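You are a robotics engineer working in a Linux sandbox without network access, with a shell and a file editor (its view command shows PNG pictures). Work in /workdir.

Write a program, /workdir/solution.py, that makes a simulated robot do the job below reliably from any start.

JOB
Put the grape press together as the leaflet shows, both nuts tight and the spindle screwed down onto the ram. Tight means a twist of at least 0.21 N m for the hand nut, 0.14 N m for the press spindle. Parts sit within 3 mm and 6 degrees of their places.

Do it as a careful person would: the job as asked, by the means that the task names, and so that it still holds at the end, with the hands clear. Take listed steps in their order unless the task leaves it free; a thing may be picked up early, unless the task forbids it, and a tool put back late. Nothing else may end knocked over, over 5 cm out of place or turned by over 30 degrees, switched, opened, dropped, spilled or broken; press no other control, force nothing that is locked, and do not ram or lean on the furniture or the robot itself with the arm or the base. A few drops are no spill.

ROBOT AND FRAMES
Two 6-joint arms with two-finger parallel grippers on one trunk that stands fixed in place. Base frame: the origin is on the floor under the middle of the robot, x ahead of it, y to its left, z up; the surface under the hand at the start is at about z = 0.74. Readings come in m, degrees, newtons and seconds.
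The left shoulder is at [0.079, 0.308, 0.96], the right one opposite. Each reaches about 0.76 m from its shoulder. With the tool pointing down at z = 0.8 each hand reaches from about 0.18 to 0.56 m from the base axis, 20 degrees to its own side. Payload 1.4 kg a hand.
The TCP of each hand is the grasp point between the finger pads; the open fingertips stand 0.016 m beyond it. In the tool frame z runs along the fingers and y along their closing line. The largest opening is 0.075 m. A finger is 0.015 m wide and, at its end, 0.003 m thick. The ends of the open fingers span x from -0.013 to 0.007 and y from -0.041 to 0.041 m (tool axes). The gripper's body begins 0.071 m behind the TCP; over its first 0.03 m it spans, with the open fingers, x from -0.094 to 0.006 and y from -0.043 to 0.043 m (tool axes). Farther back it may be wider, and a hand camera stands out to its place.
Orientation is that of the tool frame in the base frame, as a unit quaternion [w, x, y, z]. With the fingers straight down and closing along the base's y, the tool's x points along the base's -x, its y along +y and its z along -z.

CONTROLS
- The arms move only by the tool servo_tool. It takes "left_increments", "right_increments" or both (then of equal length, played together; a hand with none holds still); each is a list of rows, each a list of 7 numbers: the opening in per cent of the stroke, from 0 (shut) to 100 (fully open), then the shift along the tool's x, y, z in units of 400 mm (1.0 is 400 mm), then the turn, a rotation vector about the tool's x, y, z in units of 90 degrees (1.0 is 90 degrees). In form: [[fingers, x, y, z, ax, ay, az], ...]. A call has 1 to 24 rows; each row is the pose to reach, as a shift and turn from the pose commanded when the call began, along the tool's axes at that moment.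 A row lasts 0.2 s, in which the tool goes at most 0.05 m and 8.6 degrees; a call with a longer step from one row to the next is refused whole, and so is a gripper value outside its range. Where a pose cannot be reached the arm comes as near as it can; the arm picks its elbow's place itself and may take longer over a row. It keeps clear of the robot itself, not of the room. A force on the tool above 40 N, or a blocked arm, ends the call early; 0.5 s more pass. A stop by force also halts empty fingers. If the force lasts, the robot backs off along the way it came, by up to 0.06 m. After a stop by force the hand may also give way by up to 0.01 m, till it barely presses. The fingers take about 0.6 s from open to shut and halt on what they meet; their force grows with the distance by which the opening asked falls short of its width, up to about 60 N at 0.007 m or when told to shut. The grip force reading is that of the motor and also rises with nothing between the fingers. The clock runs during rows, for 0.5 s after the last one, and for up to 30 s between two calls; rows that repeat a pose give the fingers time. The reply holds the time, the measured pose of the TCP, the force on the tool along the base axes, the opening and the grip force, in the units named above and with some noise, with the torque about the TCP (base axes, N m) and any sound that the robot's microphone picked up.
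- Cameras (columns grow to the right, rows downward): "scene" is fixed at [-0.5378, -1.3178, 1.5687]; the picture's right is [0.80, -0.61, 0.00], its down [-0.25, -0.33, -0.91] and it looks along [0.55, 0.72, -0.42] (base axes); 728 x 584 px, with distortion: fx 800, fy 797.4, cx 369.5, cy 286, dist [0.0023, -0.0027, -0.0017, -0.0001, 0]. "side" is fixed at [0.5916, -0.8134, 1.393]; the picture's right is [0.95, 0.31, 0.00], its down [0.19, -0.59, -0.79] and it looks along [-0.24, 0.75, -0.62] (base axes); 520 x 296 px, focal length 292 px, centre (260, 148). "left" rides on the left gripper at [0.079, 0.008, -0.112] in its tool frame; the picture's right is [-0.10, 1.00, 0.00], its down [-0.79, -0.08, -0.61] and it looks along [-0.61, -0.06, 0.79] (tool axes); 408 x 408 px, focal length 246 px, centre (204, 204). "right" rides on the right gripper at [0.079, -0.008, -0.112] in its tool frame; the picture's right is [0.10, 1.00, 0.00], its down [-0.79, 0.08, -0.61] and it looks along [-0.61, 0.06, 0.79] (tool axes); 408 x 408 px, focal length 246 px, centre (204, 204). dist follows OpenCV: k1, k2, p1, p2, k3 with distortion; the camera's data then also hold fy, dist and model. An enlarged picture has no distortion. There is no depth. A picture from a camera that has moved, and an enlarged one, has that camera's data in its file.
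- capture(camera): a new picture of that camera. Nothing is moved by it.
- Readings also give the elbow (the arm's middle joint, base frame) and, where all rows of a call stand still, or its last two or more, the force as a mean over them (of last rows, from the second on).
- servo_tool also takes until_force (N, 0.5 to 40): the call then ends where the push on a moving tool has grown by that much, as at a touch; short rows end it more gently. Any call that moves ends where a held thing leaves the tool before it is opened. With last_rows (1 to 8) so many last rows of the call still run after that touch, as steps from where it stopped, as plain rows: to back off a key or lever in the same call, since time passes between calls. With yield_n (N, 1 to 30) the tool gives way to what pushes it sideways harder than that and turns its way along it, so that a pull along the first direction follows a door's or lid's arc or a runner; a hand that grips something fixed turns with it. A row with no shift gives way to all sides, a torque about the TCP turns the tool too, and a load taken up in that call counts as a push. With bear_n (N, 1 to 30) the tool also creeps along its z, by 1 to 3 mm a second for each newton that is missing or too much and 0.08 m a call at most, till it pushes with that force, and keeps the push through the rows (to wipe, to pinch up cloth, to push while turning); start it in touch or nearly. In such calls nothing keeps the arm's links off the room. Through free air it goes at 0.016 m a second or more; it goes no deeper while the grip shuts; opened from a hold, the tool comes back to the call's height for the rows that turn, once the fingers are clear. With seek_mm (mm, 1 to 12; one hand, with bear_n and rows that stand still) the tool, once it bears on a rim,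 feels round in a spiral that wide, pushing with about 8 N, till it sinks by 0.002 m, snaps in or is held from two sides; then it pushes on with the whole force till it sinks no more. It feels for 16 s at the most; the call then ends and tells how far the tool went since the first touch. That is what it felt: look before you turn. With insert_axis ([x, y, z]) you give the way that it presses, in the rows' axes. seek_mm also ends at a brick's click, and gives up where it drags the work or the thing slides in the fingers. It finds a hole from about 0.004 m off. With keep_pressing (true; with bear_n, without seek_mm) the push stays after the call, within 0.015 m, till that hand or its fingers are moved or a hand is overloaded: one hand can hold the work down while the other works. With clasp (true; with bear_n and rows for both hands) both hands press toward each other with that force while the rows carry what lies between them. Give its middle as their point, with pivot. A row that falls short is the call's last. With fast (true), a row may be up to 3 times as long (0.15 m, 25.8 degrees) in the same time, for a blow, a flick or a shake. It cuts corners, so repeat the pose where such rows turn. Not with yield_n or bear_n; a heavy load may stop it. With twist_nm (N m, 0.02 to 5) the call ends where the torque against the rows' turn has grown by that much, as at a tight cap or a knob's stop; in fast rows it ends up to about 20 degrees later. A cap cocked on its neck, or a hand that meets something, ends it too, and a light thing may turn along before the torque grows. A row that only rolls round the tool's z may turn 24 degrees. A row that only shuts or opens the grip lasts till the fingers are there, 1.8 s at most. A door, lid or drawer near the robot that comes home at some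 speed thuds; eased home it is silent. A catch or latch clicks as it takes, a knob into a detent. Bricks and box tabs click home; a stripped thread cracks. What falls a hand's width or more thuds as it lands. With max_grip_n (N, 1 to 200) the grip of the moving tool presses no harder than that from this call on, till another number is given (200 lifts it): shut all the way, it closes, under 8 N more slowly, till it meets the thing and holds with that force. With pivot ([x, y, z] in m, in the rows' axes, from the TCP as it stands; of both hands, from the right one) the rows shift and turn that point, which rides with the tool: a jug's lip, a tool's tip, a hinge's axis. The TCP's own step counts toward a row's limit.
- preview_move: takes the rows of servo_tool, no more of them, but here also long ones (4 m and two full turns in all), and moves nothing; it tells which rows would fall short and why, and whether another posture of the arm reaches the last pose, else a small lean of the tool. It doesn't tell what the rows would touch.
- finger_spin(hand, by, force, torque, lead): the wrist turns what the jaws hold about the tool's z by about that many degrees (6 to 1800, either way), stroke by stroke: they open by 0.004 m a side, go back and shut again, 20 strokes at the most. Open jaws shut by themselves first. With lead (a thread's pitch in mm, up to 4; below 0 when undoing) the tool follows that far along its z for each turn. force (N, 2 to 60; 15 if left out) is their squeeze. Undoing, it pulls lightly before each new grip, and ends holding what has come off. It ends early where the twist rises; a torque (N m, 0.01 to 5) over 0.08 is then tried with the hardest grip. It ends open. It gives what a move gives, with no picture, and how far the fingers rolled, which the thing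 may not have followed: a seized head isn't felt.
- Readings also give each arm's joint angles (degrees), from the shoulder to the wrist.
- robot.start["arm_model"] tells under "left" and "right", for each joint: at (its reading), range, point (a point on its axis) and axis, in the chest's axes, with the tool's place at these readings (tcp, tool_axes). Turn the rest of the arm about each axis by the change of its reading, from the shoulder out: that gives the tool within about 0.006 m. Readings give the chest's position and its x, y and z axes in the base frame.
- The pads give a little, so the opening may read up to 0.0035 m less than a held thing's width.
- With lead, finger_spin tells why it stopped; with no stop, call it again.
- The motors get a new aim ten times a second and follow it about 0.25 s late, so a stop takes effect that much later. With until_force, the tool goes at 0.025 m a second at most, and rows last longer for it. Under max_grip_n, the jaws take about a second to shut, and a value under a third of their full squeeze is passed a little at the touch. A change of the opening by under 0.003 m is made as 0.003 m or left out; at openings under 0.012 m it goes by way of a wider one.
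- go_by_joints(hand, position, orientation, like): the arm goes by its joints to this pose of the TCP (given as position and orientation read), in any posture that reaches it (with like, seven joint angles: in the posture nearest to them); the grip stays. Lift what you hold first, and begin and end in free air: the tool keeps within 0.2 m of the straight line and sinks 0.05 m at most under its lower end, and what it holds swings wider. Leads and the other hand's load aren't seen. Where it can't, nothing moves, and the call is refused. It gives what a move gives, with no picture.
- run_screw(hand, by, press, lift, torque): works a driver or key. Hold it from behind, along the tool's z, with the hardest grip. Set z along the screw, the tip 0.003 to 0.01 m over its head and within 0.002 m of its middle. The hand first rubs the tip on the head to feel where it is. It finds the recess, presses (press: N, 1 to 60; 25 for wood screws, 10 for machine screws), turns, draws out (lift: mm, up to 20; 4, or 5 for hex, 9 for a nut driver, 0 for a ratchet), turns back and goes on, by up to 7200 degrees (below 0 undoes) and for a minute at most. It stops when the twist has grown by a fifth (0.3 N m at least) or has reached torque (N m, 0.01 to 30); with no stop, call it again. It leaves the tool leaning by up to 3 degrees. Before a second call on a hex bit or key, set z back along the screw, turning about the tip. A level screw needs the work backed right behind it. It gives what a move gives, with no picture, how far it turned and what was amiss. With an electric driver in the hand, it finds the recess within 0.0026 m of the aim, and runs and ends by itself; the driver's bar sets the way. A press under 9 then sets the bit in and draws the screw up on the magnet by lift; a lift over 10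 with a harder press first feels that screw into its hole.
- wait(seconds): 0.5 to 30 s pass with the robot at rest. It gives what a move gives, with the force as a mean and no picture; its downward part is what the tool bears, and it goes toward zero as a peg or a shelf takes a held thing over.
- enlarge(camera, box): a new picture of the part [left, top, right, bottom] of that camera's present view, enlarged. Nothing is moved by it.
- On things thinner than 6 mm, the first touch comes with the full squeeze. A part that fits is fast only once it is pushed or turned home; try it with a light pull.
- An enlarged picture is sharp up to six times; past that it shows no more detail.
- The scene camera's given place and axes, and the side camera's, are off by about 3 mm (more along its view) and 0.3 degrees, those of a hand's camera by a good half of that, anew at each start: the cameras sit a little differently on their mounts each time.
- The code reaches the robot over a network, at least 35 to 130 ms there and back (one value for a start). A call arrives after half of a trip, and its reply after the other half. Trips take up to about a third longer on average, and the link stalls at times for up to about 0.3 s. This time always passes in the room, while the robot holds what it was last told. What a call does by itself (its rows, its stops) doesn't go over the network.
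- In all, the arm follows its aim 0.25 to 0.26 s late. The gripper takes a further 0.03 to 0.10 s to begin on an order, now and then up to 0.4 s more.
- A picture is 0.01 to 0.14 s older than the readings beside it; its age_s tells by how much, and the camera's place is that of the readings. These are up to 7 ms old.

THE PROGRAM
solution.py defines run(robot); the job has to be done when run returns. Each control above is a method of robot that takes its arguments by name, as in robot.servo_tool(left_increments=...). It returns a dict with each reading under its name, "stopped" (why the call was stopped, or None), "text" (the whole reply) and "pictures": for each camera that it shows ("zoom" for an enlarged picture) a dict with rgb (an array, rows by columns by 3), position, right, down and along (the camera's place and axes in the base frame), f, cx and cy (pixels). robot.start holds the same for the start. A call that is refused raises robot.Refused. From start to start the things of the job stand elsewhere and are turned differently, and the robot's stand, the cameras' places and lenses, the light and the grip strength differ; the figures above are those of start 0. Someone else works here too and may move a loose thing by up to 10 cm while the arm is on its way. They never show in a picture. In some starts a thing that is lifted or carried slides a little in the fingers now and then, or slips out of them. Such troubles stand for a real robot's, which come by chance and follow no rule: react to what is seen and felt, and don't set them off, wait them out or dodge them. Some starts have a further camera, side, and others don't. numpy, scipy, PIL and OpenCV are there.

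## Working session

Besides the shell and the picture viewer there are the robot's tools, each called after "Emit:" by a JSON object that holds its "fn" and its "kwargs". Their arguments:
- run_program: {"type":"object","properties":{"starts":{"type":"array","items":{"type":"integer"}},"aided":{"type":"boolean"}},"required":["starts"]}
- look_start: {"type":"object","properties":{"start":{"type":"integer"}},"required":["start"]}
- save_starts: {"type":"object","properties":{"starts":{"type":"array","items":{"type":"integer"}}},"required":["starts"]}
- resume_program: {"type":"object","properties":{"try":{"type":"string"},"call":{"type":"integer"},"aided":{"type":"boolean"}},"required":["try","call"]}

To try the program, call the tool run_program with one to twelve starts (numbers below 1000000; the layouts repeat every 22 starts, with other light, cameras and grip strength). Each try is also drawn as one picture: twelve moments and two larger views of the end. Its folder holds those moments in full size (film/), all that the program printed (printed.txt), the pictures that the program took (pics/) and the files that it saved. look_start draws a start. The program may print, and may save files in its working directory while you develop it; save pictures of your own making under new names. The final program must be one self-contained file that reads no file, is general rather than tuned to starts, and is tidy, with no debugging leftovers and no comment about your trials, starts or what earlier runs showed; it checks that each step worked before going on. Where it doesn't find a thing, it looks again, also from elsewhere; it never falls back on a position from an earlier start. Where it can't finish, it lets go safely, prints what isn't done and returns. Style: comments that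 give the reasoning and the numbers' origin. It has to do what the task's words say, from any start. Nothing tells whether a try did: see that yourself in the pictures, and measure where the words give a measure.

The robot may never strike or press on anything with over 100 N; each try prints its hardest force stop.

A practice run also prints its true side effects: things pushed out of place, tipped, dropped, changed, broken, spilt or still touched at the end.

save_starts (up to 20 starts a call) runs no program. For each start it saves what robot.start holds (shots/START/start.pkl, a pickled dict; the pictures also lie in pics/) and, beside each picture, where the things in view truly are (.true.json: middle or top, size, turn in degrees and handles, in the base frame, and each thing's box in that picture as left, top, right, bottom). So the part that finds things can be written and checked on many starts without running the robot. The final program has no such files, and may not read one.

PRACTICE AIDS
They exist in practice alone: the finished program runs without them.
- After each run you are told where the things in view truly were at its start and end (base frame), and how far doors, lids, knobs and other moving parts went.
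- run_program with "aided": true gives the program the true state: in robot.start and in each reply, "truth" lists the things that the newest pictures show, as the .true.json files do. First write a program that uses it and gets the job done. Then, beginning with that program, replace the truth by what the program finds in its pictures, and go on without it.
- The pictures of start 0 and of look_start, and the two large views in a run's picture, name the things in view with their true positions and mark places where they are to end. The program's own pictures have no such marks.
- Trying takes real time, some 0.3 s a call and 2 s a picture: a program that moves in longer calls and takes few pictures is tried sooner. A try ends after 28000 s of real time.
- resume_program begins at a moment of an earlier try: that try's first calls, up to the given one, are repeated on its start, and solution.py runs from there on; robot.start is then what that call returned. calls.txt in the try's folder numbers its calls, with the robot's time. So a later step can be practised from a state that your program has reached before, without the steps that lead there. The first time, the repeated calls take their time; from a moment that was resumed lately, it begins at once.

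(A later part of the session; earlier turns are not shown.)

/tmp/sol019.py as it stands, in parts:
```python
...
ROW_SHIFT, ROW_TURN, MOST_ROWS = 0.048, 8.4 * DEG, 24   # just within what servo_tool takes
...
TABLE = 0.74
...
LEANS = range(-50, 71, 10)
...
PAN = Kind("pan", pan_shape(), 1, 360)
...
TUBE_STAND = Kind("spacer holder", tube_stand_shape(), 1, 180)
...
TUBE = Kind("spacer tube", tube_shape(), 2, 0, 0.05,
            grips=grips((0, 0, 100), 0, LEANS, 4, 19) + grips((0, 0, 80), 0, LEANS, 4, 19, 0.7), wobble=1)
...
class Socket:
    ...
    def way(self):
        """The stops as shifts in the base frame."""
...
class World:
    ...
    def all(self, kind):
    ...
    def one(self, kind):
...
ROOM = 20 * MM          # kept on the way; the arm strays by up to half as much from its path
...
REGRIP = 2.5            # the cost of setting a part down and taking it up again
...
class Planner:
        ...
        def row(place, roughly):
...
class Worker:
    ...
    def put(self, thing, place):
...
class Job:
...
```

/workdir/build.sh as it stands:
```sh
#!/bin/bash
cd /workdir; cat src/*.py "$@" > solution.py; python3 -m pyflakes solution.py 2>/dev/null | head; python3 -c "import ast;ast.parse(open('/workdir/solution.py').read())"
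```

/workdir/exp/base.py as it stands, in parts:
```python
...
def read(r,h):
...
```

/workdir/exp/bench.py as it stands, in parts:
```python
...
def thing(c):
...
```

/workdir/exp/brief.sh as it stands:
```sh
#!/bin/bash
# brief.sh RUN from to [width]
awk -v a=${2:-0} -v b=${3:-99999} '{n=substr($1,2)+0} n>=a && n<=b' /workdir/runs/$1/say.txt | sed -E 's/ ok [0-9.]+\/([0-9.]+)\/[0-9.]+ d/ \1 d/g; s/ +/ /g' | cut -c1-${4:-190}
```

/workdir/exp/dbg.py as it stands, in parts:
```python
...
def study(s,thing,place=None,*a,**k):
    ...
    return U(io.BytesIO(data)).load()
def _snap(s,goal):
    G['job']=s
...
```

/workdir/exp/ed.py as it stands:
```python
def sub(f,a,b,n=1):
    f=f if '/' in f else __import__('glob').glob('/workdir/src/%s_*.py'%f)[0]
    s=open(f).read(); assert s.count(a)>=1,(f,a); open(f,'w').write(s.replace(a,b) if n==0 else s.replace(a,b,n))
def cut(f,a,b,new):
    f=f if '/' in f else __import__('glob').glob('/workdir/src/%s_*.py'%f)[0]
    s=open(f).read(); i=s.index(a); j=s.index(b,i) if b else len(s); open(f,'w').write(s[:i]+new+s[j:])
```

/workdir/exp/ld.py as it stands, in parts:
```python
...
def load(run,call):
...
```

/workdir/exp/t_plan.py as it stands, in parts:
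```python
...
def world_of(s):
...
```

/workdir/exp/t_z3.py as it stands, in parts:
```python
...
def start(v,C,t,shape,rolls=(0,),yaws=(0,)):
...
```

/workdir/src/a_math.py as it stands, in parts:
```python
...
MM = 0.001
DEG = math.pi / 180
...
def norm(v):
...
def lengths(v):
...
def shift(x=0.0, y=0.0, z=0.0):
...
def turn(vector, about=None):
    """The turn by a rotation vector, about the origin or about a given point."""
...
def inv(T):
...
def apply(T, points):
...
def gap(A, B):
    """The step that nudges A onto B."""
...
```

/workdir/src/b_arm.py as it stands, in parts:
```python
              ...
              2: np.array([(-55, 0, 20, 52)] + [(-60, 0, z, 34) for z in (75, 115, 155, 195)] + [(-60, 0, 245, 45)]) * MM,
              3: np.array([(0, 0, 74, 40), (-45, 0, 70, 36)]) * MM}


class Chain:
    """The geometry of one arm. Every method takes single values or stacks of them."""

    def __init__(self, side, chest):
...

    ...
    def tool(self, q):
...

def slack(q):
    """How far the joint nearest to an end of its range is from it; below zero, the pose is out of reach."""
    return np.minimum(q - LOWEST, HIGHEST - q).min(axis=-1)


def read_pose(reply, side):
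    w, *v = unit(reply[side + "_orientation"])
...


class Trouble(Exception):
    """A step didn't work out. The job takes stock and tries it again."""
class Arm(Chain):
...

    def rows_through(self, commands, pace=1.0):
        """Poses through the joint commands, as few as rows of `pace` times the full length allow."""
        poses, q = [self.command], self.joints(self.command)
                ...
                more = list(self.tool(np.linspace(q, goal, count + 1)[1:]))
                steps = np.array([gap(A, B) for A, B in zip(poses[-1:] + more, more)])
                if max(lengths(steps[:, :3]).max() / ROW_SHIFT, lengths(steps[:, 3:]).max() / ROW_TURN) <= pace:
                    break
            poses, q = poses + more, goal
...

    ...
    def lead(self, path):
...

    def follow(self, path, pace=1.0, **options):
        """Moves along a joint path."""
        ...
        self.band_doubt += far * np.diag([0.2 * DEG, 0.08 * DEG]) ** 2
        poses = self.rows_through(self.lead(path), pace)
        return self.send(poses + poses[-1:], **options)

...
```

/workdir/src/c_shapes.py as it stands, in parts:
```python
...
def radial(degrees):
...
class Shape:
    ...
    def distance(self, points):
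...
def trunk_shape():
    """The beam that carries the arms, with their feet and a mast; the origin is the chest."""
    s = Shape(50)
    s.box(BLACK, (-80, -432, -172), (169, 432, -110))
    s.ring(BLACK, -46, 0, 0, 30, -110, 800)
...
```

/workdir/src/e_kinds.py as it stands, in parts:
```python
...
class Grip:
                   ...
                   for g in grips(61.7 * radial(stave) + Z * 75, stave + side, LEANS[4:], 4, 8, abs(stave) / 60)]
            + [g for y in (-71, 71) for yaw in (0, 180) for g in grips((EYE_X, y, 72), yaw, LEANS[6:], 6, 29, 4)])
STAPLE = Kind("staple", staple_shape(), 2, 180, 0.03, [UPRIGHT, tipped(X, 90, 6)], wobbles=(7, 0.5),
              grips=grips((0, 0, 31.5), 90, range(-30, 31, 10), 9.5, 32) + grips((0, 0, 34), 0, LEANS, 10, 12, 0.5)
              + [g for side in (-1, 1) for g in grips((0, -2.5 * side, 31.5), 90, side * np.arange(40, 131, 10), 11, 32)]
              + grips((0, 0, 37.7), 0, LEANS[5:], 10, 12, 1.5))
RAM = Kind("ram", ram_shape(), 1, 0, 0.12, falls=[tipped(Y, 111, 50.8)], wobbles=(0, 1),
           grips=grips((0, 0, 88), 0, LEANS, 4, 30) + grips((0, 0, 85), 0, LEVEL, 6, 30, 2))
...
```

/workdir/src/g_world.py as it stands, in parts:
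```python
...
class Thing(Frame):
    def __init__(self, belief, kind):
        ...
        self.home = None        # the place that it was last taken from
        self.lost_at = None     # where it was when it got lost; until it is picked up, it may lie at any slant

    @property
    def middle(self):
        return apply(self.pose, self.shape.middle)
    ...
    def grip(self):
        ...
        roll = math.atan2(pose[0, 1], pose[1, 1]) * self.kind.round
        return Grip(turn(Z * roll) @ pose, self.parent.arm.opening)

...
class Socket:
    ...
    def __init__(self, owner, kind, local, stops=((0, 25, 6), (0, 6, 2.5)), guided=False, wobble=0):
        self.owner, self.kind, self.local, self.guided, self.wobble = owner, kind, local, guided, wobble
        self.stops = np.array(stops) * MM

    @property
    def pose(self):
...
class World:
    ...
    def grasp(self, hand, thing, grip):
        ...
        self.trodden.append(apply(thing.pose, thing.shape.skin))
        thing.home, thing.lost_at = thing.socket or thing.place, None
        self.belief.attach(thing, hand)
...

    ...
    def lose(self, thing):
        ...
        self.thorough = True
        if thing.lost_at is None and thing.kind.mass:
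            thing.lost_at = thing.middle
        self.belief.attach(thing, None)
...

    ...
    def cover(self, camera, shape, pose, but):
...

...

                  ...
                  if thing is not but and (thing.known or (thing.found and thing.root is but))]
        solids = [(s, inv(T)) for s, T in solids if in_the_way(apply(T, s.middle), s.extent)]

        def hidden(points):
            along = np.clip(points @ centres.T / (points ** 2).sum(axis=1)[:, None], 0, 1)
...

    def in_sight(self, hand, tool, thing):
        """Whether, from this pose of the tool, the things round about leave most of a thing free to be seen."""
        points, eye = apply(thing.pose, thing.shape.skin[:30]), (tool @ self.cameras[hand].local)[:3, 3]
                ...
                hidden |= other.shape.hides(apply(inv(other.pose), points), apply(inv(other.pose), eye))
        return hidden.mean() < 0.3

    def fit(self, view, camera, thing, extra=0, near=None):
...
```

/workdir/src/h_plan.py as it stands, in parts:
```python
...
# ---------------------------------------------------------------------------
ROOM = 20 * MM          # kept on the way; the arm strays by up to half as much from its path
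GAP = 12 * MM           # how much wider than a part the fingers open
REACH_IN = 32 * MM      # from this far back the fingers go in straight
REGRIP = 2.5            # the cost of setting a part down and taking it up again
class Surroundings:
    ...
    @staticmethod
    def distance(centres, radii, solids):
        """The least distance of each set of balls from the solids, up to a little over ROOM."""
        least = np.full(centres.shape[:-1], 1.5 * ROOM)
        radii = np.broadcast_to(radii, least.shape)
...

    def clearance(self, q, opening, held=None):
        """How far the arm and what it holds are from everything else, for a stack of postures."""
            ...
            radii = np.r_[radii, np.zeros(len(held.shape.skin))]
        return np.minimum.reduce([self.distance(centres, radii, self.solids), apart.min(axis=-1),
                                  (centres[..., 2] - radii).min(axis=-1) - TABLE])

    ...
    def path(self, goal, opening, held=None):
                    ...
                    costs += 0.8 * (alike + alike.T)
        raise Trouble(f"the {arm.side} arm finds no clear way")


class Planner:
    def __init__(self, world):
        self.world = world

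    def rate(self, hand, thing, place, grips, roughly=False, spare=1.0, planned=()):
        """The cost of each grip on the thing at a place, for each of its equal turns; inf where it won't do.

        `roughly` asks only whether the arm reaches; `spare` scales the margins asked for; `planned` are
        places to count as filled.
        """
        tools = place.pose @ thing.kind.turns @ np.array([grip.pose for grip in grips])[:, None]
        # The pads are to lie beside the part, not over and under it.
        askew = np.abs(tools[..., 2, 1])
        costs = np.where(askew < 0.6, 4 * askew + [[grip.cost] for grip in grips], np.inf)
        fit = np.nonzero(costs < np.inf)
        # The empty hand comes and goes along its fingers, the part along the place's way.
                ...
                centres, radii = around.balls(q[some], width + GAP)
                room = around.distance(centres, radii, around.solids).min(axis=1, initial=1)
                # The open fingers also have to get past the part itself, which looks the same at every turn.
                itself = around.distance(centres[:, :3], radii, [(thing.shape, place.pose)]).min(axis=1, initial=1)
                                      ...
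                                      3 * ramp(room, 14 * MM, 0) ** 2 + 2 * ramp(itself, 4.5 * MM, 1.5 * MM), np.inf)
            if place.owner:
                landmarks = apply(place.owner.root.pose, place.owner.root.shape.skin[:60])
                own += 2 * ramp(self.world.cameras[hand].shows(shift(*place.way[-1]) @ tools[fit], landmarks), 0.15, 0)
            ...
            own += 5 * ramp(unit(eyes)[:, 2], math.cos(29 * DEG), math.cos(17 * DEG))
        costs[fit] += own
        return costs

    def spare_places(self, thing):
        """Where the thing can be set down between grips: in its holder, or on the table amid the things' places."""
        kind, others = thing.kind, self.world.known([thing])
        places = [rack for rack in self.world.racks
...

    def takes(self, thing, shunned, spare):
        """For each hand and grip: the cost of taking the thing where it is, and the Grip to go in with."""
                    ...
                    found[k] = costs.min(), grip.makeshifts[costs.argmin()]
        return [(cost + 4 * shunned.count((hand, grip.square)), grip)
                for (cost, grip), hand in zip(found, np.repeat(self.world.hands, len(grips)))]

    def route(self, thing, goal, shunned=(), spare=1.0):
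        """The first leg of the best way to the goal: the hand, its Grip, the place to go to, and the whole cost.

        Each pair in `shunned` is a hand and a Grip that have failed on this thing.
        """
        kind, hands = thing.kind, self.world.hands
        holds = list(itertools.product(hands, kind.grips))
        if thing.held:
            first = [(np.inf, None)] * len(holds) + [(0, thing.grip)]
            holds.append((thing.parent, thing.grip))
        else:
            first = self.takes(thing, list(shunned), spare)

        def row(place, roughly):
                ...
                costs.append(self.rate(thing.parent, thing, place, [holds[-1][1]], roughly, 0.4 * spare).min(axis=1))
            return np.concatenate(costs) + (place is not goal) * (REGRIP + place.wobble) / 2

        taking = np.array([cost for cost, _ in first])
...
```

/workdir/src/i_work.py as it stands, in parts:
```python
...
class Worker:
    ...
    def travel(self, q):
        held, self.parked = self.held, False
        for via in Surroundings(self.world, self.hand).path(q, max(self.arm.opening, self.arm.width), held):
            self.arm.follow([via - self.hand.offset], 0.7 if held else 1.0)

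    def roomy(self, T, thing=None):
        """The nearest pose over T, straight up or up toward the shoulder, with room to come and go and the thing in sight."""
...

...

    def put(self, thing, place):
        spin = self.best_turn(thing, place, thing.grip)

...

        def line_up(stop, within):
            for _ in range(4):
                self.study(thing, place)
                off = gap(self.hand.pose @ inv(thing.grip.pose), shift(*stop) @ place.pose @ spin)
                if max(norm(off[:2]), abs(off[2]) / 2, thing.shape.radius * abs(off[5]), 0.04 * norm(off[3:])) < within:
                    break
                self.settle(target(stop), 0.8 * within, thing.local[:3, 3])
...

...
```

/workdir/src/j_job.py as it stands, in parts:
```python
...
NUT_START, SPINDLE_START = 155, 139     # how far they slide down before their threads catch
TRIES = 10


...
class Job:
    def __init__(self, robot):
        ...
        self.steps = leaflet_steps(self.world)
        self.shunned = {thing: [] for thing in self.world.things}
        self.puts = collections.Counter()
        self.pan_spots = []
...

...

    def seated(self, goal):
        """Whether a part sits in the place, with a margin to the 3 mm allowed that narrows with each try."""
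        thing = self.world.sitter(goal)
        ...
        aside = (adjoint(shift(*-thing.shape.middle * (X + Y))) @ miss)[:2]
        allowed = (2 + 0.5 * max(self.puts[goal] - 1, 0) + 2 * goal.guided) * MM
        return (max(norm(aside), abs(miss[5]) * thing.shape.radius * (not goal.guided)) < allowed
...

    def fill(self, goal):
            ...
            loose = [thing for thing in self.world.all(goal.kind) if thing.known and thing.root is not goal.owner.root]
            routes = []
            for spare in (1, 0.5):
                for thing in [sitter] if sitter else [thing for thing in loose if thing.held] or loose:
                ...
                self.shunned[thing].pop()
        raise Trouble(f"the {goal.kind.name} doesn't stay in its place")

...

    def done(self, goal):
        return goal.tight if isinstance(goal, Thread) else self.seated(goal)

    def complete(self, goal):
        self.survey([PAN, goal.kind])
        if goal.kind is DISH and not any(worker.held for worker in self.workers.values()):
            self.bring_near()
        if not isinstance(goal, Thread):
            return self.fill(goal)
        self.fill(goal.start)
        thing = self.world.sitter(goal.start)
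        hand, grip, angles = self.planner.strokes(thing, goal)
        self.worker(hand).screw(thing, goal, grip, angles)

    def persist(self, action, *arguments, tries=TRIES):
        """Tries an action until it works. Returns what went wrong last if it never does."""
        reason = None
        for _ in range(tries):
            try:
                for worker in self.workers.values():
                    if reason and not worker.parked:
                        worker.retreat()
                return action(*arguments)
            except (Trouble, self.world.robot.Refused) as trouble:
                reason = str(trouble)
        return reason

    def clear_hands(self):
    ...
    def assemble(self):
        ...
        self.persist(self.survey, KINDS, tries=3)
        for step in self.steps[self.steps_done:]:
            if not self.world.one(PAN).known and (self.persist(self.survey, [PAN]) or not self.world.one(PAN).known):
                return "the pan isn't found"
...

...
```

```bash
cd /workdir; sed -n 166,295p src/c_shapes.py; sed -n 31,75p src/c_shapes.py | grep -n "skin\|spots\|def " 
```

```text
        bound = np.where((a * b <= 0) | (a == b), 1, 0.35) * np.where(self.bare, 0.55, 1)
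        samples = Outline(points, lifted, tangents * self.length[shown, None], self.edges[shown], bound[shown])
        return samples.only(~self.hides(lifted, eye))


# The sizes below (mm) were measured in enlarged pictures of the parts. Each part's origin is in the
# middle of its underside, z up as it sits in the press.
FLOOR, ROD_X, ROD_TOP = 12, 100, 170
DISH_FLOOR, SIEVE_STEP, SIEVE_HOLE = 4, 10, 1.6
EYE_X, EYE_Y, EYE_TOP = 10, 77, 78
LEG, RAM_HEIGHT, TUBE_LENGTH, BAR_HEIGHT, NUT_HEIGHT, SPINDLE_LENGTH = 22, 100, 113, 22, 18, 82
PEG_Y, PEG_FOOT, PEG_TOP, HOLDER_TOP = 35, 16, 51, 40
STAPLE_HOLES, SPINDLE_HOLE = (-70, -5), 68


def pan_shape():
    """The origin is on the table under the ring's middle; the rods are along x, the spout points to -y."""
    s = Shape(3.5)
    s.box(RED, (-122.2, -90.1, 1.9), (122.2, 90.1, 12), bevel=4.9)
    for radius, face in ((74, OUT), (68, IN)):
        s.arc(Z * 23.6, radius, face, UP, -78, 258)
        s.arc(Z * 12, radius, face, face, -78, 258)
    s.ring(RED, 0, 0, 68, 74, 11, 23.6)
    for sign in (-1, 1):
        s.cylinder(STEEL, sign * ROD_X, 0, 5, 12, 148, ends=(UP,))
        s.cylinder(STEEL, sign * ROD_X, 0, 3.85, 148, ROD_TOP - 1, ends=())
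        s.arc((sign * ROD_X, 0, ROD_TOP), 2.9, (1, 1), UP)
        s.box(RED, (sign * 11.7 - 2, -118, 12), (sign * 11.7 + 2, -74, 23.6))
    return s.done()


def dish_shape():
    s = Shape(3)
    s.cylinder(STEEL, 0, 0, 55, 0, 17, bore=52)
    s.arc(Z * 17, 52, IN, UP)
    s.arc(Z * DISH_FLOOR, 52, IN, IN)
    s.ring(STEEL, 0, 0, 0, 52, 0, DISH_FLOOR - 0.5)
    return s.done()


def sieve_shape():
    """The four circles on which the dish's holes lie."""
    s = Shape(0.8)
    for k in range(1, 5):
        s.hole(0, 0, DISH_FLOOR, k * SIEVE_STEP)
    s.ring(STEEL, 0, 0, 52, 55, 0, 17)
    return s.done()


def half_shape():
    """The origin is the basket's axis; nine staves bulge toward +x, with two hoops and two eyes."""
    s = Shape(4)
    for middle in range(-80, 81, 20):
        for radius, face in ((65.2, OUT), (57.3, IN)):
            s.arc(0 * Z, radius, face, DOWN, middle - 8.6, middle + 8.6)
            s.arc(Z * 85, radius, face, UP, middle - 8.6, middle + 8.6)
    for sign in (-1, 1):
        out = radial(sign * 88.8)
        end = sign * np.cross(Z, out)
        s.line(out * 57.3, out * 57.3 + Z * 85, -out, end)
        s.line(out * 65.2, out * 65.2 + Z * 85, out, end)
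        s.line(out * 57.3 + Z * 85, out * 65.2 + Z * 85, Z, end)
    s.ring(WARM, 0, 0, 57.3, 65.2, 0, 85, from_x=1.7)
    for bottom, top in ((15.8, 28.8), (63.9, 76.9)):
        s.arc(Z * bottom, 66.3, OUT, DOWN, -88, 88)
        s.arc(Z * top, 66.3, OUT, UP, -88, 88)
        s.ring(STEEL, 0, 0, 65, 66.3, bottom, top, from_x=1.7)
    for y in (-EYE_Y, EYE_Y):
        s.cylinder(STEEL, EYE_X, y, 8.6, 62, EYE_TOP)
        s.hole(EYE_X, y, EYE_TOP, 5.7)
    return s.done()


def staple_shape():
    s = Shape(1.5)
    s.box(WARM, (-15.9, -5.9, LEG), (15.9, 5.9, 37.9), bevel=2.2)
    for x in (-EYE_X, EYE_X):
        s.cylinder(STEEL, x, 0, 2.65, 3, LEG, ends=())
        s.ring(STEEL, x, 0, 0, 1.5, 0, 3)
    return s.done()


def ram_shape():
    s = Shape(3)
    s.cylinder(WARM, 0, 0, 48.6, 0.8, 15.1)
    s.cylinder(WARM, 0, 0, 15, 15.1, 94, ends=(DOWN,))
    s.cylinder(STEEL, 0, 0, 16, 94, RAM_HEIGHT - 1)
    s.arc(Z * RAM_HEIGHT, 15, (1, 1), UP)
    return s.done()


def tube_shape():
    s = Shape(2)
    s.cylinder(STEEL, 0, 0, 9.5, 0, TUBE_LENGTH, bore=6)
    s.hole(0, 0, TUBE_LENGTH, 6.7)
    s.hole(0, 0, 0, 6.7, DOWN)
    return s.done()


def bar_shape():
    s = Shape(3)
    s.box(RED, (-118, -15, 0), (118, 15, BAR_HEIGHT))
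    for x, radius in ((-ROD_X, 6), (0, 6.85), (ROD_X, 6)):
        s.hole(x, 0, BAR_HEIGHT, radius)
        s.hole(x, 0, 0, radius, DOWN)
    return s.done()


def nut_shape():
    s = Shape(1.5)
    s.knob(8, 16, 3.8, 0.3, 5.2, 16.2)
    s.ring(BLACK, 0, 0, 0, 14, 15, NUT_HEIGHT - 0.2)
    s.arc(Z * NUT_HEIGHT, 14.3, OUT, UP, bevel=0.1)
    s.cylinder(BLACK, 0, 0, 8.4, 0, 5.2, ends=(DOWN,))
    s.hole(0, 0, NUT_HEIGHT, 4.3)
    s.hole(0, 0, 0, 4.3, DOWN)
    return s.done()


def spindle_shape():
    s = Shape(2, finest=1500)
    s.knob(6, 25.9, 13, 0.1, 68.5, 80.9)
    s.ring(BLACK, 0, 0, 0, 20, 67.2, SPINDLE_LENGTH)
    s.cylinder(BLACK, 0, 0, 9.9, 60.5, 66.6, ends=(DOWN,))
    s.cylinder(STEEL, 0, 0, 5.8, 4, 60.5, ends=())
    s.arc(0 * Z, 3.9, (1, -0.6), DOWN)
    s.ring(STEEL, 0, 0, 0, 3.9, 0, 4)
    return s.done()


10:    def __init__(self, spacing, finest=FINEST):
13:    def edge(self, points, tangents, a, b, length, bevel=0.0, side=0):
19:    def shares(self, length):
23:    def line(self, start, end, a, b, bevel=0.0, side=0):
27:    def arc(self, centre, radius, a, b, start=0, end=360, bevel=0.0):
32:    def hole(self, x, y, z, radius, face=UP):
35:    def solid(self, stuff, low, high, ring=(0, 0, 0, ENDLESS)):
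38:    def ring(self, stuff, x, y, inner, outer, bottom, top, from_x=-ENDLESS):
41:    def cylinder(self, stuff, x, y, radius, bottom, top, ends=(DOWN, UP), bore=0):
```

```bash
cd /workdir; python3 - <<'E'
exec(open('/workdir/exp/ed.py').read())
# trunk
sub('c','''    """The beam that carries the arms, with their feet and a mast; the origin is the chest."""''',
'''    """The beam that carries the arms, with their feet and a mast, as large as preview_move takes them; the origin is the chest."""''')
sub('c','(169, 432, -110))','(171, 432, -98))')
sub('b','''

class Chain:''','''
# The shoulder's housing and the upper arm, as preview_move guards them: x, lowest z, highest z and radius of a rod.
OWN_LINKS = np.array([(15, -110, 14, 54), (8, -18, 264, 39)]) * MM


class Chain:''') if False else None
sub('b','''              3: np.array([(0, 0, 74, 40), (-45, 0, 70, 36)]) * MM}
''','''              3: np.array([(0, 0, 74, 40), (-45, 0, 70, 36)]) * MM}
# The shoulder's housing and the upper arm, as preview_move guards them: x, lowest z, highest z and radius of a rod.
OWN_LINKS = np.array([(15, -110, 14, 56), (8, -18, 264, 41)]) * MM
''')
sub('b','''

def slack(q):''','''
    def folded(self, q):
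        """How far the gripper's body and camera are from the arm's own shoulder and upper arm."""
        frames, rooms = self.frames(q), []
        for frame, (x, low, high, radius) in zip(frames, OWN_LINKS):
            T = np.linalg.inv(frame) @ frames[-1]
            points = self.body[:, :3] @ np.swapaxes(T[..., :3, :3], -1, -2) + T[..., None, :3, 3] - X * x
            points[..., 2] -= np.clip(points[..., 2], low, high)
            rooms.append((lengths(points) - self.body[:, 3] - radius).min(axis=-1))
        return np.minimum(*rooms)


def slack(q):''')
# pacing
sub('b','''    def rows_through(self, commands, pace=1.0):
        """Poses through the joint commands, as few as rows of `pace` times the full length allow."""''','''    def rows_through(self, commands):
        """Poses through the joint commands, as few as the length of a row allows."""''')
sub('b','''                steps = np.array([gap(A, B) for A, B in zip(poses[-1:] + more, more)])
                if max(lengths(steps[:, :3]).max() / ROW_SHIFT, lengths(steps[:, 3:]).max() / ROW_TURN) <= pace:
''','''                if row_lengths(poses[-1:] + more).max() <= 1:
''')
sub('b','''def read_pose(''','''def row_lengths(poses):
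    """The steps from pose to pose, as shares of the longest row."""
    steps = np.array([gap(A, B) for A, B in zip(poses, poses[1:])])
    return np.maximum(lengths(steps[:, :3]) / ROW_SHIFT, lengths(steps[:, 3:]) / ROW_TURN)


def read_pose(''')
sub('b','def follow(self, path, pace=1.0, **options):','def follow(self, path, **options):')
sub('b','self.rows_through(self.lead(path), pace)','self.rows_through(self.lead(path))')
sub('h','''ROOM = 20 * MM          # kept on the way; the arm strays by up to half as much from its path
''','''ROOM = 20 * MM          # kept on the way
STRAY = 40 * MM         # how far the soft arm may swing off its path at full speed; slower, it strays that much less
''')
sub('h','''    def distance(centres, radii, solids):
        """The least distance of each set of balls from the solids, up to a little over ROOM."""
        least = np.full(centres.shape[:-1], 1.5 * ROOM)''','''    def distance(centres, radii, solids, most=1.5 * ROOM):
        """The least distance of each set of balls from the solids, up to `most`."""
        least = np.full(centres.shape[:-1], most)''')
sub('h','def clearance(self, q, opening, held=None):','def clearance(self, q, opening, held=None, most=1.5 * ROOM):')
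sub('h','''        return np.minimum.reduce([self.distance(centres, radii, self.solids), apart.min(axis=-1),
''','''        return np.minimum.reduce([self.distance(centres, radii, self.solids, most), apart.min(axis=-1), self.hand.arm.folded(q),
''')
sub('h','''        raise Trouble(f"the {arm.side} arm finds no clear way")
''','''        raise Trouble(f"the {arm.side} arm finds no clear way")

    def paced(self, start, goal, opening, held):
        """Runs of postures a row apart, one run to a call: easing in and out, and slower where there is less room."""
        q = np.linspace(start, goal, 41)
        steps = row_lengths(self.hand.arm.tool(q))
        room = self.clearance((q[1:] + q[:-1]) / 2, opening, held, 2.5 * STRAY)
        along = np.cumsum(steps) - steps / 2
        # The pace changes by 0.12 of the full speed from row to row; it is down well before a narrow spot.
        paces = np.r_[np.clip(room / (2.5 * STRAY), 0.18, 0.6 if held else 0.9), 0.15, 0.15]
        paces = np.sqrt(paces ** 2 + 0.24 * np.abs(along[:, None] - np.r_[along, 0, steps.sum()])).min(axis=1)
        times = np.r_[0, np.cumsum(steps / paces + 1e-6)]
        if times[-1] > MOST_ROWS - 3:
            middle = q[np.searchsorted(times, times[-1] / 2)]
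            return self.paced(start, middle, opening, held) + self.paced(middle, goal, opening, held)
        shares = np.interp(np.linspace(0, times[-1], math.ceil(times[-1]) + 1)[1:], times, np.linspace(0, 1, 41))
        return [start + shares[:, None] * (goal - start)]
''')
sub('h','''                room = around.distance(centres, radii, around.solids).min(axis=1, initial=1)
''','''                room = np.minimum(around.distance(centres, radii, around.solids), hand.arm.folded(q[some])).min(axis=1, initial=1)
''')
sub('h','''            if place.owner:
                landmarks''','''            own += 6 * self.world.behind_trunk(hand, poses[2], apply(place.pose, thing.shape.middle))
            if place.owner:
                landmarks''')
cut('i','''        held, self.parked = self.held, False
''','''    def roomy(''','''        around, load = Surroundings(self.world, self.hand), (max(self.arm.opening, self.arm.width), self.held)
        self.parked = False
        for via in around.path(q, *load):
            for run in around.paced(self.hand.q, via, *load):
                self.arm.follow(run - self.hand.offset)

''')
sub('g','''        solids = [(s, inv(T)) for s, T in solids if in_the_way(apply(T, s.middle), s.extent)]
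''','''        solids = [(s, inv(T)) for s, T in solids if in_the_way(apply(T, s.middle), s.extent)]
        solids.append((self.trunk[0], inv(to_camera @ self.trunk[1])))
''')
sub('g','''    def in_sight(self, hand, tool, thing):
        """Whether, from this pose of the tool, the things round about leave most of a thing free to be seen."""''','''    def behind_trunk(self, hand, tools, point):
        """Whether the robot's trunk hides a point from the hand's camera, for a pose of the tool or a stack of them."""
        eyes = (tools @ self.cameras[hand].local)[..., None, :3, 3]
        sight = point + np.linspace(0.1, 0.95, 12)[:, None] * (eyes - point)
        return self.trunk[0].distance(apply(inv(self.trunk[1]), sight)).min(axis=-1) < 5 * MM

    def in_sight(self, hand, tool, thing):
        """Whether, from this pose of the tool, the things round about leave most of a thing free to be seen."""''')
sub('g','''        return hidden.mean() < 0.3
''','''        return hidden.mean() < 0.3 and not self.behind_trunk(hand, tool, thing.middle)
''')
sub('e','''            + [g for y in (-71, 71) for yaw in (0, 180) for g in grips((EYE_X, y, 72), yaw, LEANS[6:], 6, 29, 4)])''',
'''            + [g for y in (-71, 71) for yaw in (0, 180) for g in grips((EYE_X, y, 72), yaw, LEANS[6:], 6, 29, 4)]
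            # For a half that lies down: an end stave by its free edge, or a stave by its lower end.
            + [g for end in (-1, 1) for side in (-1, 1)
               for g in grips(61.7 * radial(80 * end) + Z * 38, 80 * end - 90 * side, side * end * np.arange(45, 136, 15), 9, 8, 2)]
            + [g for stave in (-60, 60) for side in (-90, 90)
               for g in grips(61.7 * radial(stave) + Z * 10, stave + side, (-150, -130, -110, 110, 130, 150), 4, 8, 2)])''')
E
sed -n '/def hides/,/def outline/p' src/c_shapes.py; sed -n '/def distance/,/def hides/p' src/c_shapes.py; grep -n "pace\|rows_through" src/*.py exp/dbg.py exp/mkdrop.py | cut -c1-140
```

```text
    def hides(self, points, eye):
        """Whether a solid lies between each point and the eye."""
        p, way = points[:, None], (eye - points + 1e-12)[:, None]
        near, far = (self.low - p) / way, (self.high - p) / way
        enter = np.maximum(np.minimum(near, far).max(axis=-1), 0)
        leave = np.minimum(np.maximum(near, far).min(axis=-1), 1)
        off, flat = p[..., :2] - self.axis, lengths(way[..., :2])
        closest = -(off * way[..., :2]).sum(axis=-1) / flat ** 2
        miss = (off ** 2).sum(axis=-1) - (closest * flat) ** 2
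        outer, inner = (np.sqrt(np.maximum(r ** 2 - miss, 0)) / flat for r in (self.outer, self.inner))
        enter, leave = np.maximum(enter, closest - outer), np.minimum(leave, closest + outer)
        return ((enter < leave) & ((enter < closest - inner) | (leave > closest + inner))).any(axis=1)

    def outline(self, eye, most=None):
    def distances(self, points):
        """From each point to each solid; below zero inside."""
        p = points[..., None, :]
        box = np.maximum(self.low - p, p - self.high)
        away = lengths(p[..., :2] - self.axis)
        ring = np.maximum(np.where(self.inner > 0, self.inner - away, -1), away - self.outer)
        flat = np.maximum(lengths(np.maximum(box[..., :2], 0)) + np.minimum(box[..., :2].max(axis=-1), 0), ring)
        return np.hypot(np.maximum(flat, 0), np.maximum(box[..., 2], 0)) + np.minimum(np.maximum(flat, box[..., 2]), 0)

    def distance(self, points):
        return self.distances(points).min(axis=-1)

    def hides(self, points, eye):
src/b_arm.py:42:        balls += [(x, thick / 2, z, thick / 2) for x in np.linspace(front - thick / 2, back + thick / 2, count)]
src/b_arm.py:197:    def rows_through(self, commands):
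src/b_arm.py:202:                more = list(self.tool(np.linspace(q, goal, count + 1)[1:]))
src/b_arm.py:236:        poses = self.rows_through(self.lead(path))
src/b_arm.py:248:            self.send(self.rows_through([command]))
src/c_shapes.py:158:            shown = shown[np.linspace(0, len(shown) - 1, most).astype(int)]
src/d_vision.py:153:            for sigmas in np.setdiff1d(np.linspace(-2, 2, 2 * count + 1), 0) if count else ():
src/e_kinds.py:76:        for tilt in np.linspace(0, math.pi, 9):
src/e_kinds.py:77:            for yaw in np.linspace(0, math.tau, max(1, round(16 * math.sin(tilt))), endpoint=False):
src/e_kinds.py:97:TUBE_STAND = Kind("spacer holder", tube_stand_shape(), 1, 180)
src/e_kinds.py:116:TUBE = Kind("spacer tube", tube_shape(), 2, 0, 0.05, falls=[tipped(Y, 90, 9.5)], wobbles=(1, 2),
src/g_world.py:237:        sight = point + np.linspace(0.1, 0.95, 12)[:, None] * (eyes - point)
src/g_world.py:393:        slides = np.linspace(-0.2, 0.2, 33)[:, None] * sight
src/h_plan.py:51:        q = self.hand.arm.joints(np.array([tool @ shift(0, 0, -back) for back in np.linspace(0, REACH_IN, 5)]))
src/h_plan.py:65:        arm, between = self.hand.arm, np.linspace(*ends, 5)
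src/h_plan.py:107:                if not clear(np.linspace(free[i], free[j], 3 + int(norm(free[j] - free[i]) / (2.5 * DEG))), room).all():
src/h_plan.py:114:    def paced(self, start, goal, opening, held):
src/h_plan.py:116:        q = np.linspace(start, goal, 41)
src/h_plan.py:120:        # The pace changes by 0.12 of the full speed from row to row; it is down well before a narrow spot.
src/h_plan.py:121:        paces = np.r_[np.clip(room / (2.5 * STRAY), 0.18, 0.6 if held else 0.9), 0.15, 0.15]
src/h_plan.py:122:        paces = np.sqrt(paces ** 2 + 0.24 * np.abs(along[:, None] - np.r_[along, 0, steps.sum()])).min(axis=1)
src/h_plan.py:123:        times = np.r_[0, np.cumsum(steps / paces + 1e-6)]
src/h_plan.py:126:            return self.paced(start, middle, opening, held) + self.paced(middle, goal, opening, held)
src/h_plan.py:127:        shares = np.interp(np.linspace(0, times[-1], math.ceil(times[-1]) + 1)[1:], times, np.linspace(0, 1, 41))
src/i_work.py:49:        for share in np.linspace(1, 0, math.ceil(norm(way) / CREEP) + 1)[1:]:
src/i_work.py:64:            for run in around.paced(self.hand.q, via, *load):
src/i_work.py:260:            for height in np.linspace(height - 3 * CREEP, 5 * MM, 2 + int(height / 0.05))[1:]:
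exp/dbg.py:9:NAMES={'press pan':PAN,'strainer dish':DISH,'basket half':HALF,'brass staple':STAPLE,'spacer tube':TUBE,'press ram':RAM,'crossb
```

```bash
cd /workdir; python3 - <<'E'
exec(open('/workdir/exp/ed.py').read())
sub('g','''        self.lost_at = None     # where it was when it got lost; until it is picked up, it may lie at any slant
''','''        self.lost_at = None     # where it was when it got lost; until it is picked up, it may lie at any slant
        self.taken = None       # the Grip that it was meant to be taken with
        self.setbacks = []      # the hands, Grips and spots with which taking or putting it has failed
''')
sub('g','return Grip(turn(Z * roll) @ pose, self.parent.arm.opening)','return Grip(turn(Z * roll) @ pose, self.parent.arm.opening, square=self.taken)')
sub('g','thing.home, thing.lost_at = thing.socket or thing.place, None','thing.home, thing.lost_at, thing.taken = thing.socket or thing.place, None, grip')
sub('g','''        self.stops = np.array(stops) * MM
''','''        self.stops = np.array(stops) * MM
        self.start = self       # where the fingers leave the part
''')
sub('g','''        if thing.lost_at is None and thing.kind.mass:
''','''        if thing.held:
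            # A part that slips out tells nothing against the place that it was bound for.
            del thing.setbacks[-1:]
        if thing.lost_at is None and thing.kind.mass:
''')
sub('h','''        costs[fit] += own
        return costs
''','''        costs[fit] += own
        # What has failed here before is shunned: that hand a little, and that very grip more.
        failed = [grip for who, grip, spot in thing.setbacks[:-1 if self.trying else None]
                  if who is hand and norm(spot - place.pose[:3, 3]) < 0.06]
        return costs + [[len(failed) + 2.5 * failed.count(grip.square)] for grip in grips]
'''.replace("thing.setbacks[:-1 if self.trying else None]\n                  if","thing.setbacks if"))
sub('h','def takes(self, thing, shunned, spare):','def takes(self, thing, spare):')
sub('h','''        return [(cost + 4 * shunned.count((hand, grip.square)), grip)
                for (cost, grip), hand in zip(found, np.repeat(self.world.hands, len(grips)))]
''','''        return found
''')
sub('h','''    def route(self, thing, goal, shunned=(), spare=1.0):
        """The first leg of the best way to the goal: the hand, its Grip, the place to go to, and the whole cost.

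        Each pair in `shunned` is a hand and a Grip that have failed on this thing.
        """
''','''    def route(self, thing, goal, spare=1.0):
        """The first leg of the best way to the goal: the hand, its Grip, the place to go to, and the whole cost."""
''')
sub('h','first = self.takes(thing, list(shunned), spare)','first = self.takes(thing, spare)')
sub('h','''            return np.concatenate(costs) + (place is not goal) * (REGRIP + place.wobble) / 2
''','''            detour = sum(norm((place.pose - end.pose)[:2, 3]) for end in (thing, goal)) - norm((thing.pose - goal.pose)[:2, 3])
            return np.concatenate(costs) + (place is not goal) * (REGRIP + place.wobble + 1.5 * detour) / 2
''')
sub('i','''    def put(self, thing, place):
''','''    def put(self, thing, place, upset=lambda: False):
        """Takes what the hand holds to a place and leaves it there, unless the pictures show the press `upset`."""
''')
sub('i','''                self.study(thing, place)
                off = gap(''','''                self.study(thing, place)
                if upset():
                    raise Trouble("a part has been pushed out of its place")
                off = gap(''')
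sub('j','''        self.shunned = {thing: [] for thing in self.world.things}
''','')
sub('j','''    def seated(self, goal):
        """Whether a part sits in the place, with a margin to the 3 mm allowed that narrows with each try."""''','''    def seated(self, goal, grace=0):
        """Whether a part sits in the place, with a margin to the 3 mm allowed that narrows with each try."""''')
sub('j','allowed = (2 + 0.5 * max(self.puts[goal] - 1, 0) + 2 * goal.guided) * MM','allowed = (2 + 0.5 * max(self.puts[goal] - 1, 0) + 2 * goal.guided) * MM + grace')
cut('j','''            routes = []
''','''        raise Trouble(f"the {goal.kind.name} doesn't stay''','''            things = [sitter] if sitter else [thing for thing in loose if thing.held] or loose
            if any(thing.held and thing not in things for thing in self.world.things):
                self.clear_hands()
            routes = []
            for spare, thing in itertools.product((1, 0.5), things):
                with contextlib.suppress(Trouble):
                    routes.append((*self.planner.route(thing, goal, spare), thing))
                if routes and thing is things[-1]:
                    break
            if not routes:
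                raise Trouble(f"no {goal.kind.name} can be brought to its place")
            hand, grip, place, _, thing = min(routes, key=lambda route: route[3])
            worker = self.worker(hand)
            # It counts as a setback until it has worked.
            thing.setbacks.append((hand, grip.square, (place if thing.held else thing).pose[:3, 3]))
            if thing.held:
                worker.put(thing, place, self.upset)
                self.puts[place] += 1
            else:
                worker.pick(thing, grip)
            thing.setbacks.pop()
''')
sub('j','''    def done(self, goal):
        return goal.tight if isinstance(goal, Thread) else self.seated(goal)
''','''    def done(self, goal, grace=0):
        return goal.tight if isinstance(goal, Thread) else self.seated(goal, grace)

    def upset(self):
        """Whether a part of the step before has been pushed off its place, while nothing is on top of it yet."""
        before, step = ([[]] + self.steps)[self.steps_done:][:2]
        return not (any(self.world.sitter(goal.start) for goal in step) or all(self.done(goal, GRACE) for goal in before))
''')
sub('j','''TRIES = 10
''','''GRACE = 1.8 * MM                        # for parts that were put right: later pictures show them less closely
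TRIES = 10
''')
sub('j','''        if not isinstance(goal, Thread):
            return self.fill(goal)
        self.fill(goal.start)
        thing = self.world.sitter(goal.start)
        hand, grip, angles = self.planner.strokes(thing, goal)
        self.worker(hand).screw(thing, goal, grip, angles)
''','''        self.fill(goal.start)
        if isinstance(goal, Thread):
            thing = self.world.sitter(goal.start)
            hand, grip, angles = self.planner.strokes(thing, goal)
            self.worker(hand).screw(thing, goal, grip, angles)

    def advance(self):
        """Sees to one place. Of two, the farther comes first, so that no part is in the arm's way."""
        self.survey([PAN])
        if not self.world.one(PAN).known:
            raise Trouble("the pan isn't found")
        self.steps_done -= self.upset()
        waiting = [goal for goal in self.steps[self.steps_done] if not self.done(goal)]
        if waiting:
            self.complete(max(waiting, key=lambda goal: apply(goal.pose, goal.kind.shape.middle)[0]))
        else:
            self.steps_done += 1
''')
sub('j','self.survey([PAN, goal.kind])','self.survey([goal.kind])')
cut('j','''        for step in self.steps[self.steps_done:]:
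            if not self''',None,'''        # Twelve places and eight steps, and as much again for parts that have to be put back.
        for _ in range(40):
            reason = self.persist(self.advance)
            if reason or self.steps_done == len(self.steps):
                return reason
        return "the parts don't stay in their places"


def run(robot):
    job = Job(robot)
    reason = job.assemble() or "of a push after it was put in"
    job.persist(job.clear_hands, tries=3)
    undone = [goal.kind.name for step in job.steps for goal in step if not job.done(goal, GRACE)]
    if undone:
        print(f"Not done: {', '.join(undone)}; {reason}.")
    else:
        print("The press is put together, with the nuts and the spindle tight.")
''')
sub('j','''reason = job.assemble() or "of a push after it was put in"''','''reason = job.assemble() or "it has left its place since it was put in"''')
E
sed -i 's/^def _snap(s,goal):/def _snap(s,goal):/' exp/dbg.py; ./build.sh exp/dbg.py; cat > exp/t_fall.py <<'E'
exec(open('/workdir/exp/t_plan.py').read().split("if __name__")[0])
# t_fall.py kind rest_index n starts...
kind=globals()[sys.argv[1]]; rests=[(kind.rests+kind.falls)[int(k)] for k in sys.argv[2].split(',')]; n=int(sys.argv[3])
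for s in map(int,sys.argv[4:]):
    w=world_of(s); pl=Planner(w); pan=w.one(PAN); rng=np.random.default_rng(s); out=[]; t0=time.time(); go=None
    if not pan.known or not all(t.known for t in w.all(kind)): continue
    for step in leaflet_steps(w):
        for goal in sorted(step, key=lambda goal: -apply(goal.pose, goal.kind.shape.middle)[0]):
            goal=goal.start
            if goal.kind is kind: go=go or goal; continue
            if go: continue
            th=[t for t in w.all(goal.kind) if t.root is not pan][0]; th.found=True; w.suppose(th,goal.pose,goal)
    th=w.all(kind)[0]; a=th.middle.copy(); b=go.pose[:3,3]
    for rest in rests:
      for i in range(n):
        for _ in range(500):
            P=turn(Z*rng.uniform(0,7))@rest; m=a+(b-a)*rng.uniform(0,1)+rng.normal(0,.035,3); P=shift(*(m-apply(P,kind.shape.middle))[:2],TABLE)@P
            if m[0]>0.2 and Surroundings.distance(apply(P,kind.shape.skin),0,[(o.shape,o.pose) for o in w.known([th])])>0.002: break
        w.suppose(th,P); r='FAIL'
        for spare in (1,.5):
            try: r='%.0f%s'%(pl.route(th,go,spare)[3],'*'*(spare<1)); break
            except Trouble: pass
        if r=='FAIL': r+='(%d,%d,y%d%s)'%(*m[:2]/MM,math.atan2(P[1,2],P[0,2])/DEG,'' if min(c for c,g in pl.takes(th,.5))<np.inf else ' take')
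        out.append(r)
      out.append('|')
    print(s,'%.0fs'%(time.time()-t0),' '.join(out),flush=True)
E
export OMP_NUM_THREADS=1 OPENBLAS_NUM_THREADS=1; head -c 600 exp/t_det.py; (timeout 560 python3 exp/t_fall.py HALF 1,2 3 0 1 2 3 4 > /tmp/o1 2>&1 &); timeout 560 python3 exp/t_plan.py 15 17 12 > /tmp/o2 2>&1; cat /tmp/o1 /tmp/o2
```

```text
exec(open('/workdir/exp/load.py').read())
NAMES={'press pan':PAN,'strainer dish':DISH,'basket half':HALF,'brass staple':STAPLE,'spacer tube':TUBE,'press ram':RAM,'crossbar':BAR,'hand nut':NUT,'press spindle':SPINDLE,'spacer holder':TUBE_STAND,'press parts holder':HOLDER,'press leaflet':LEAFLET}
CEN={PAN:(0,-14,85),HALF:(32,0,42.5),LEAFLET:(0,159,-19.5)}
def centre(kind,pose): return apply(pose,np.array(CEN[kind])*MM if kind in CEN else kind.shape.middle)
def miss(kind,pose,T):
    c=[t for t in T if NAMES[t['name']] is kind]
    if not c: return np.full(3,np.nan),0
    t=min(c,key=lambda t:nor15 10s DIS:l0/2.8 HAL:l10/1.8 HAL:l30/5.7>l10 STA:l0/1.2 STA:l20/2.1 RAM:l0/0.0 TUB:l30/1.0 TUB:FAIL CRO:l0/0.0 NUT:l0/0.4 [l0,180] NUT:r50/1.0 [l-20,180] SPI:l50/2.4 [l10,180] 
17 27s DIS:l0/2.8 HAL:l20/3.1 HAL:l20/1.8 STA:l40/2.4 STA:l-15m/4.9 RAM:l20/0.5 TUB:l20/0.8 TUB:l30/0.8 CRO:r40/2.5 NUT:r20/0.6 [l10,180] NUT:r50/3.2 [l0,180] SPI:r40/1.1 [l20,150] 
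12 21s DIS:l0/2.8 HAL:l30/2.4 HAL:l20/2.2 STA:l40/2.2 STA:l30/2.2 RAM:r40/0.8 TUB:l30/0.8 TUB:l30/0.8 CRO:l16m/8.6 NUT:l30/0.7 [l20,120] NUT:l-30/3.3 [l0,180] SPI:r40/3.8 [l20,135] 
```

```bash
cd /workdir; export OMP_NUM_THREADS=1 OPENBLAS_NUM_THREADS=1; cat /tmp/o1; python3 - <<'E'
exec(open('/workdir/exp/t_plan.py').read().split("if __name__")[0])
st=pickle.load(open('/workdir/shots/15/start.pkl','rb')); m=st['arm_model']
for s in ('left','right'):
    j=m[s]; j=j['joints'] if 'joints' in j else j
    print([x['range'] for x in j])
w=world_of(15); pl=Planner(w)
for t in w.all(TUBE): print(t.known,t.pose[:3,3],t.socket,[pl.rate(h,t,t.place,TUBE.grips,True).min() for h in w.hands],[pl.rate(h,t,t.place,TUBE.grips).min() for h in w.hands])
print(w.one(TUBE_STAND).known)
E
exp/brief.sh 028_start15 0 140 140 | grep -E "confirm|SURVEY" | cut -c1-130 | head -40
```

```text
0 83s FAIL(594,212,y-104) FAIL(524,261,y-32) FAIL(566,254,y11) | FAIL(612,224,y49) FAIL(645,281,y177 take) FAIL(575,238,y135 take) |
[6] confirm leaflet False 1.00/0.82/0.70 z 0.43/0.45 [319. 62. 871.] tilt 60 None 
[7] confirm leaflet False 1.00/0.74/0.81 z 0.54/0.80 [331. 493. 872.] tilt 60 None 
[8] confirm leaflet False 1.00/0.67/0.81 z 0.61/0.81 [384. 265. 869.] tilt 61 None 
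[9] confirm ram True 1.00/0.97/1.00 z 0.91/1.00 [449. 215. 790.] tilt 0 [ 4.3 -2.3 -0.1] 
[10] confirm crossbar True 0.93/0.96/1.00 z 0.99/0.99 [365. 107. 751.] tilt 0 [1.3 0.2 0.2] 
[11] confirm parts holder True 1.00/0.96/0.98 z 0.98/0.97 [543. 297. 763.] tilt 0 [ 1.6 -4.1 2.5] 
[12] confirm staple False 1.00/0.81/0.98 z 0.39/0.97 [399. 194. 759.] tilt 0 [-94.9 85.7 -0.4] 
[16] confirm pan True 0.81/0.87/0.98 z 0.95/0.99 [255. 347. 826.] tilt 0 [-2.2 -2.9 1.1] 
[17] confirm leaflet False 1.00/0.97/0.99 z 0.65/0.99 [528. 675. 874.] tilt 60 None 
[18] confirm leaflet False 1.00/1.00/0.72 z 0.83/0.69 [348. 288. 873.] tilt 60 None 
[19] confirm spindle True 1.00/0.98/0.99 z 0.93/0.98 [403. 526. 756.] tilt 73 [-1.1 -1.5 -0.6] 
[20] confirm nut True 1.00/0.99/0.99 z 0.88/0.99 [571. 47. 748.] tilt 0 [-3.3 -3.5 -0.6] 
[21] confirm nut False 1.00/0.67/0.99 z 0.50/0.96 [751. 107. 749.] tilt 0 [177.1 56.6 0.1] 
[22] confirm staple True 1.00/1.00/0.99 z 0.98/0.99 [556. 110. 759.] tilt 0 [-3. -3.7 -0.4] 
[23] confirm staple True 1.00/0.99/0.99 z 1.00/0.98 [491. 105. 759.] tilt 0 [-2.9 -3.2 -0.3] 
[27] confirm leaflet False 1.00/0.91/0.79 z 0.68/0.75 [288. 9. 873.] tilt 60 None 
[28] confirm leaflet False 1.00/0.88/0.71 z 0.77/0.65 [315. -69. 873.] tilt 60 None 
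[29] confirm leaflet False 1.00/0.76/0.71 z 0.65/0.65 [ 335. -112. 873.] tilt 60 None 
[30] confirm nut False 1.00/0.81/0.99 z 0.42/0.90 [ 36. -492. 750.] tilt 0 [-538. -541.7 1.2] 
[31] confirm nut False 1.00/0.74/0.99 z 0.35/0.68 [ -19. -494. 749.] tilt 0 [-593.2 -543.9 0. ] 
[32] confirm nut False 1.00/0.72/0.99 z 0.22/0.03 [ 57. -568. 748.] tilt 0 [-517.4 -617.6 -1.2] 
[33] confirm nut False 1.00/0.66/0.99 z 0.38/0.99 [ 262. -590. 748.] tilt 0 [-311.7 -640.3 -0.6] 
[37] confirm nut False 1.00/0.83/0.99 z 0.43/0.95 [ 825. -323. 749.] tilt 0 [ 250.8 -372.5 0.4] 
[38] confirm nut False 1.00/0.66/0.99 z 0.48/0.99 [792. -93. 749.] tilt 0 [ 218. -143.1 -0.2] 
[42] confirm spacer holder False 0.87/0.67/0.95 z 0.34/0.96 [ 708. -261. 768.] tilt 0 None 
[43] confirm spacer holder False 0.88/0.67/0.92 z 0.64/0.90 [649. 529. 768.] tilt 0 None 
[44] confirm nut True 1.00/0.99/0.99 z 0.82/0.99 [551. 418. 748.] tilt 0 [-1.4 -3.8 -0.6] 
[48] confirm leaflet False 1.00/0.97/0.99 z 0.67/0.99 [530. 674. 874.] tilt 60 [ 5.5 -5.7 0.8] 
[49] confirm leaflet False 1.00/0.72/0.89 z 0.46/0.80 [454. 782. 872.] tilt 60 [-71.5 101.9 -0.9] 
[50] confirm spacer holder False 1.00/0.75/0.96 z 0.61/0.89 [480. 866. 770.] tilt 0 None 
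[54] confirm leaflet False 1.00/0.85/0.63 z 0.42/0.77 [351. 308. 873.] tilt 60 [-173.6 -372.3 0.1] 
[55] confirm leaflet False 0.92/0.79/0.65 z 0.57/0.46 [381. 255. 873.] tilt 60 [-143.6 -424.7 -0.1] 
[56] confirm basket half True 0.79/0.97/0.97 z 0.98/0.96 [261. 637. 784.] tilt 0 [ 1.2 -1.5 1.7] 
[57] confirm strainer dish False 1.00/0.66/0.94 z 0.18/0.83 [575. 831. 750.] tilt 1 [483.5 329.1 1.9] 
[62] confirm strainer dish False 1.00/0.67/0.97 z 0.02/0.97 [ 805. -320. 748.] tilt 0 [ 713.4 -822.2 -0.3] 
[69] confirm leaflet False 1.00/0.78/0.77 z 0.72/0.71 [296. -21. 872.] tilt 60 None 
[70] confirm leaflet False 1.00/0.74/0.62 z 0.52/0.55 [465. 390. 873.] tilt 60 None 
[71] confirm strainer dish False 0.68/0.72/0.95 z 0.00/0.95 [425. 572. 749.] tilt 0 [333. 70.1 0.5] 
[75] confirm strainer dish False 0.80/0.70/0.97 z 0.04/0.97 [ 879. -255. 749.] tilt 0 [ 787.5 -756.6 1.1] 
[76] confirm strainer dish False 1.00/0.65/0.98 z 0.09/0.98 [ 817. -301. 745.] tilt 0 [ 725.4 -803.4 -2.8] Traceback (most recent call last):
  File "<stdin>", line 5, in <module>
TypeError: string indices must be integers, not 'str'
```

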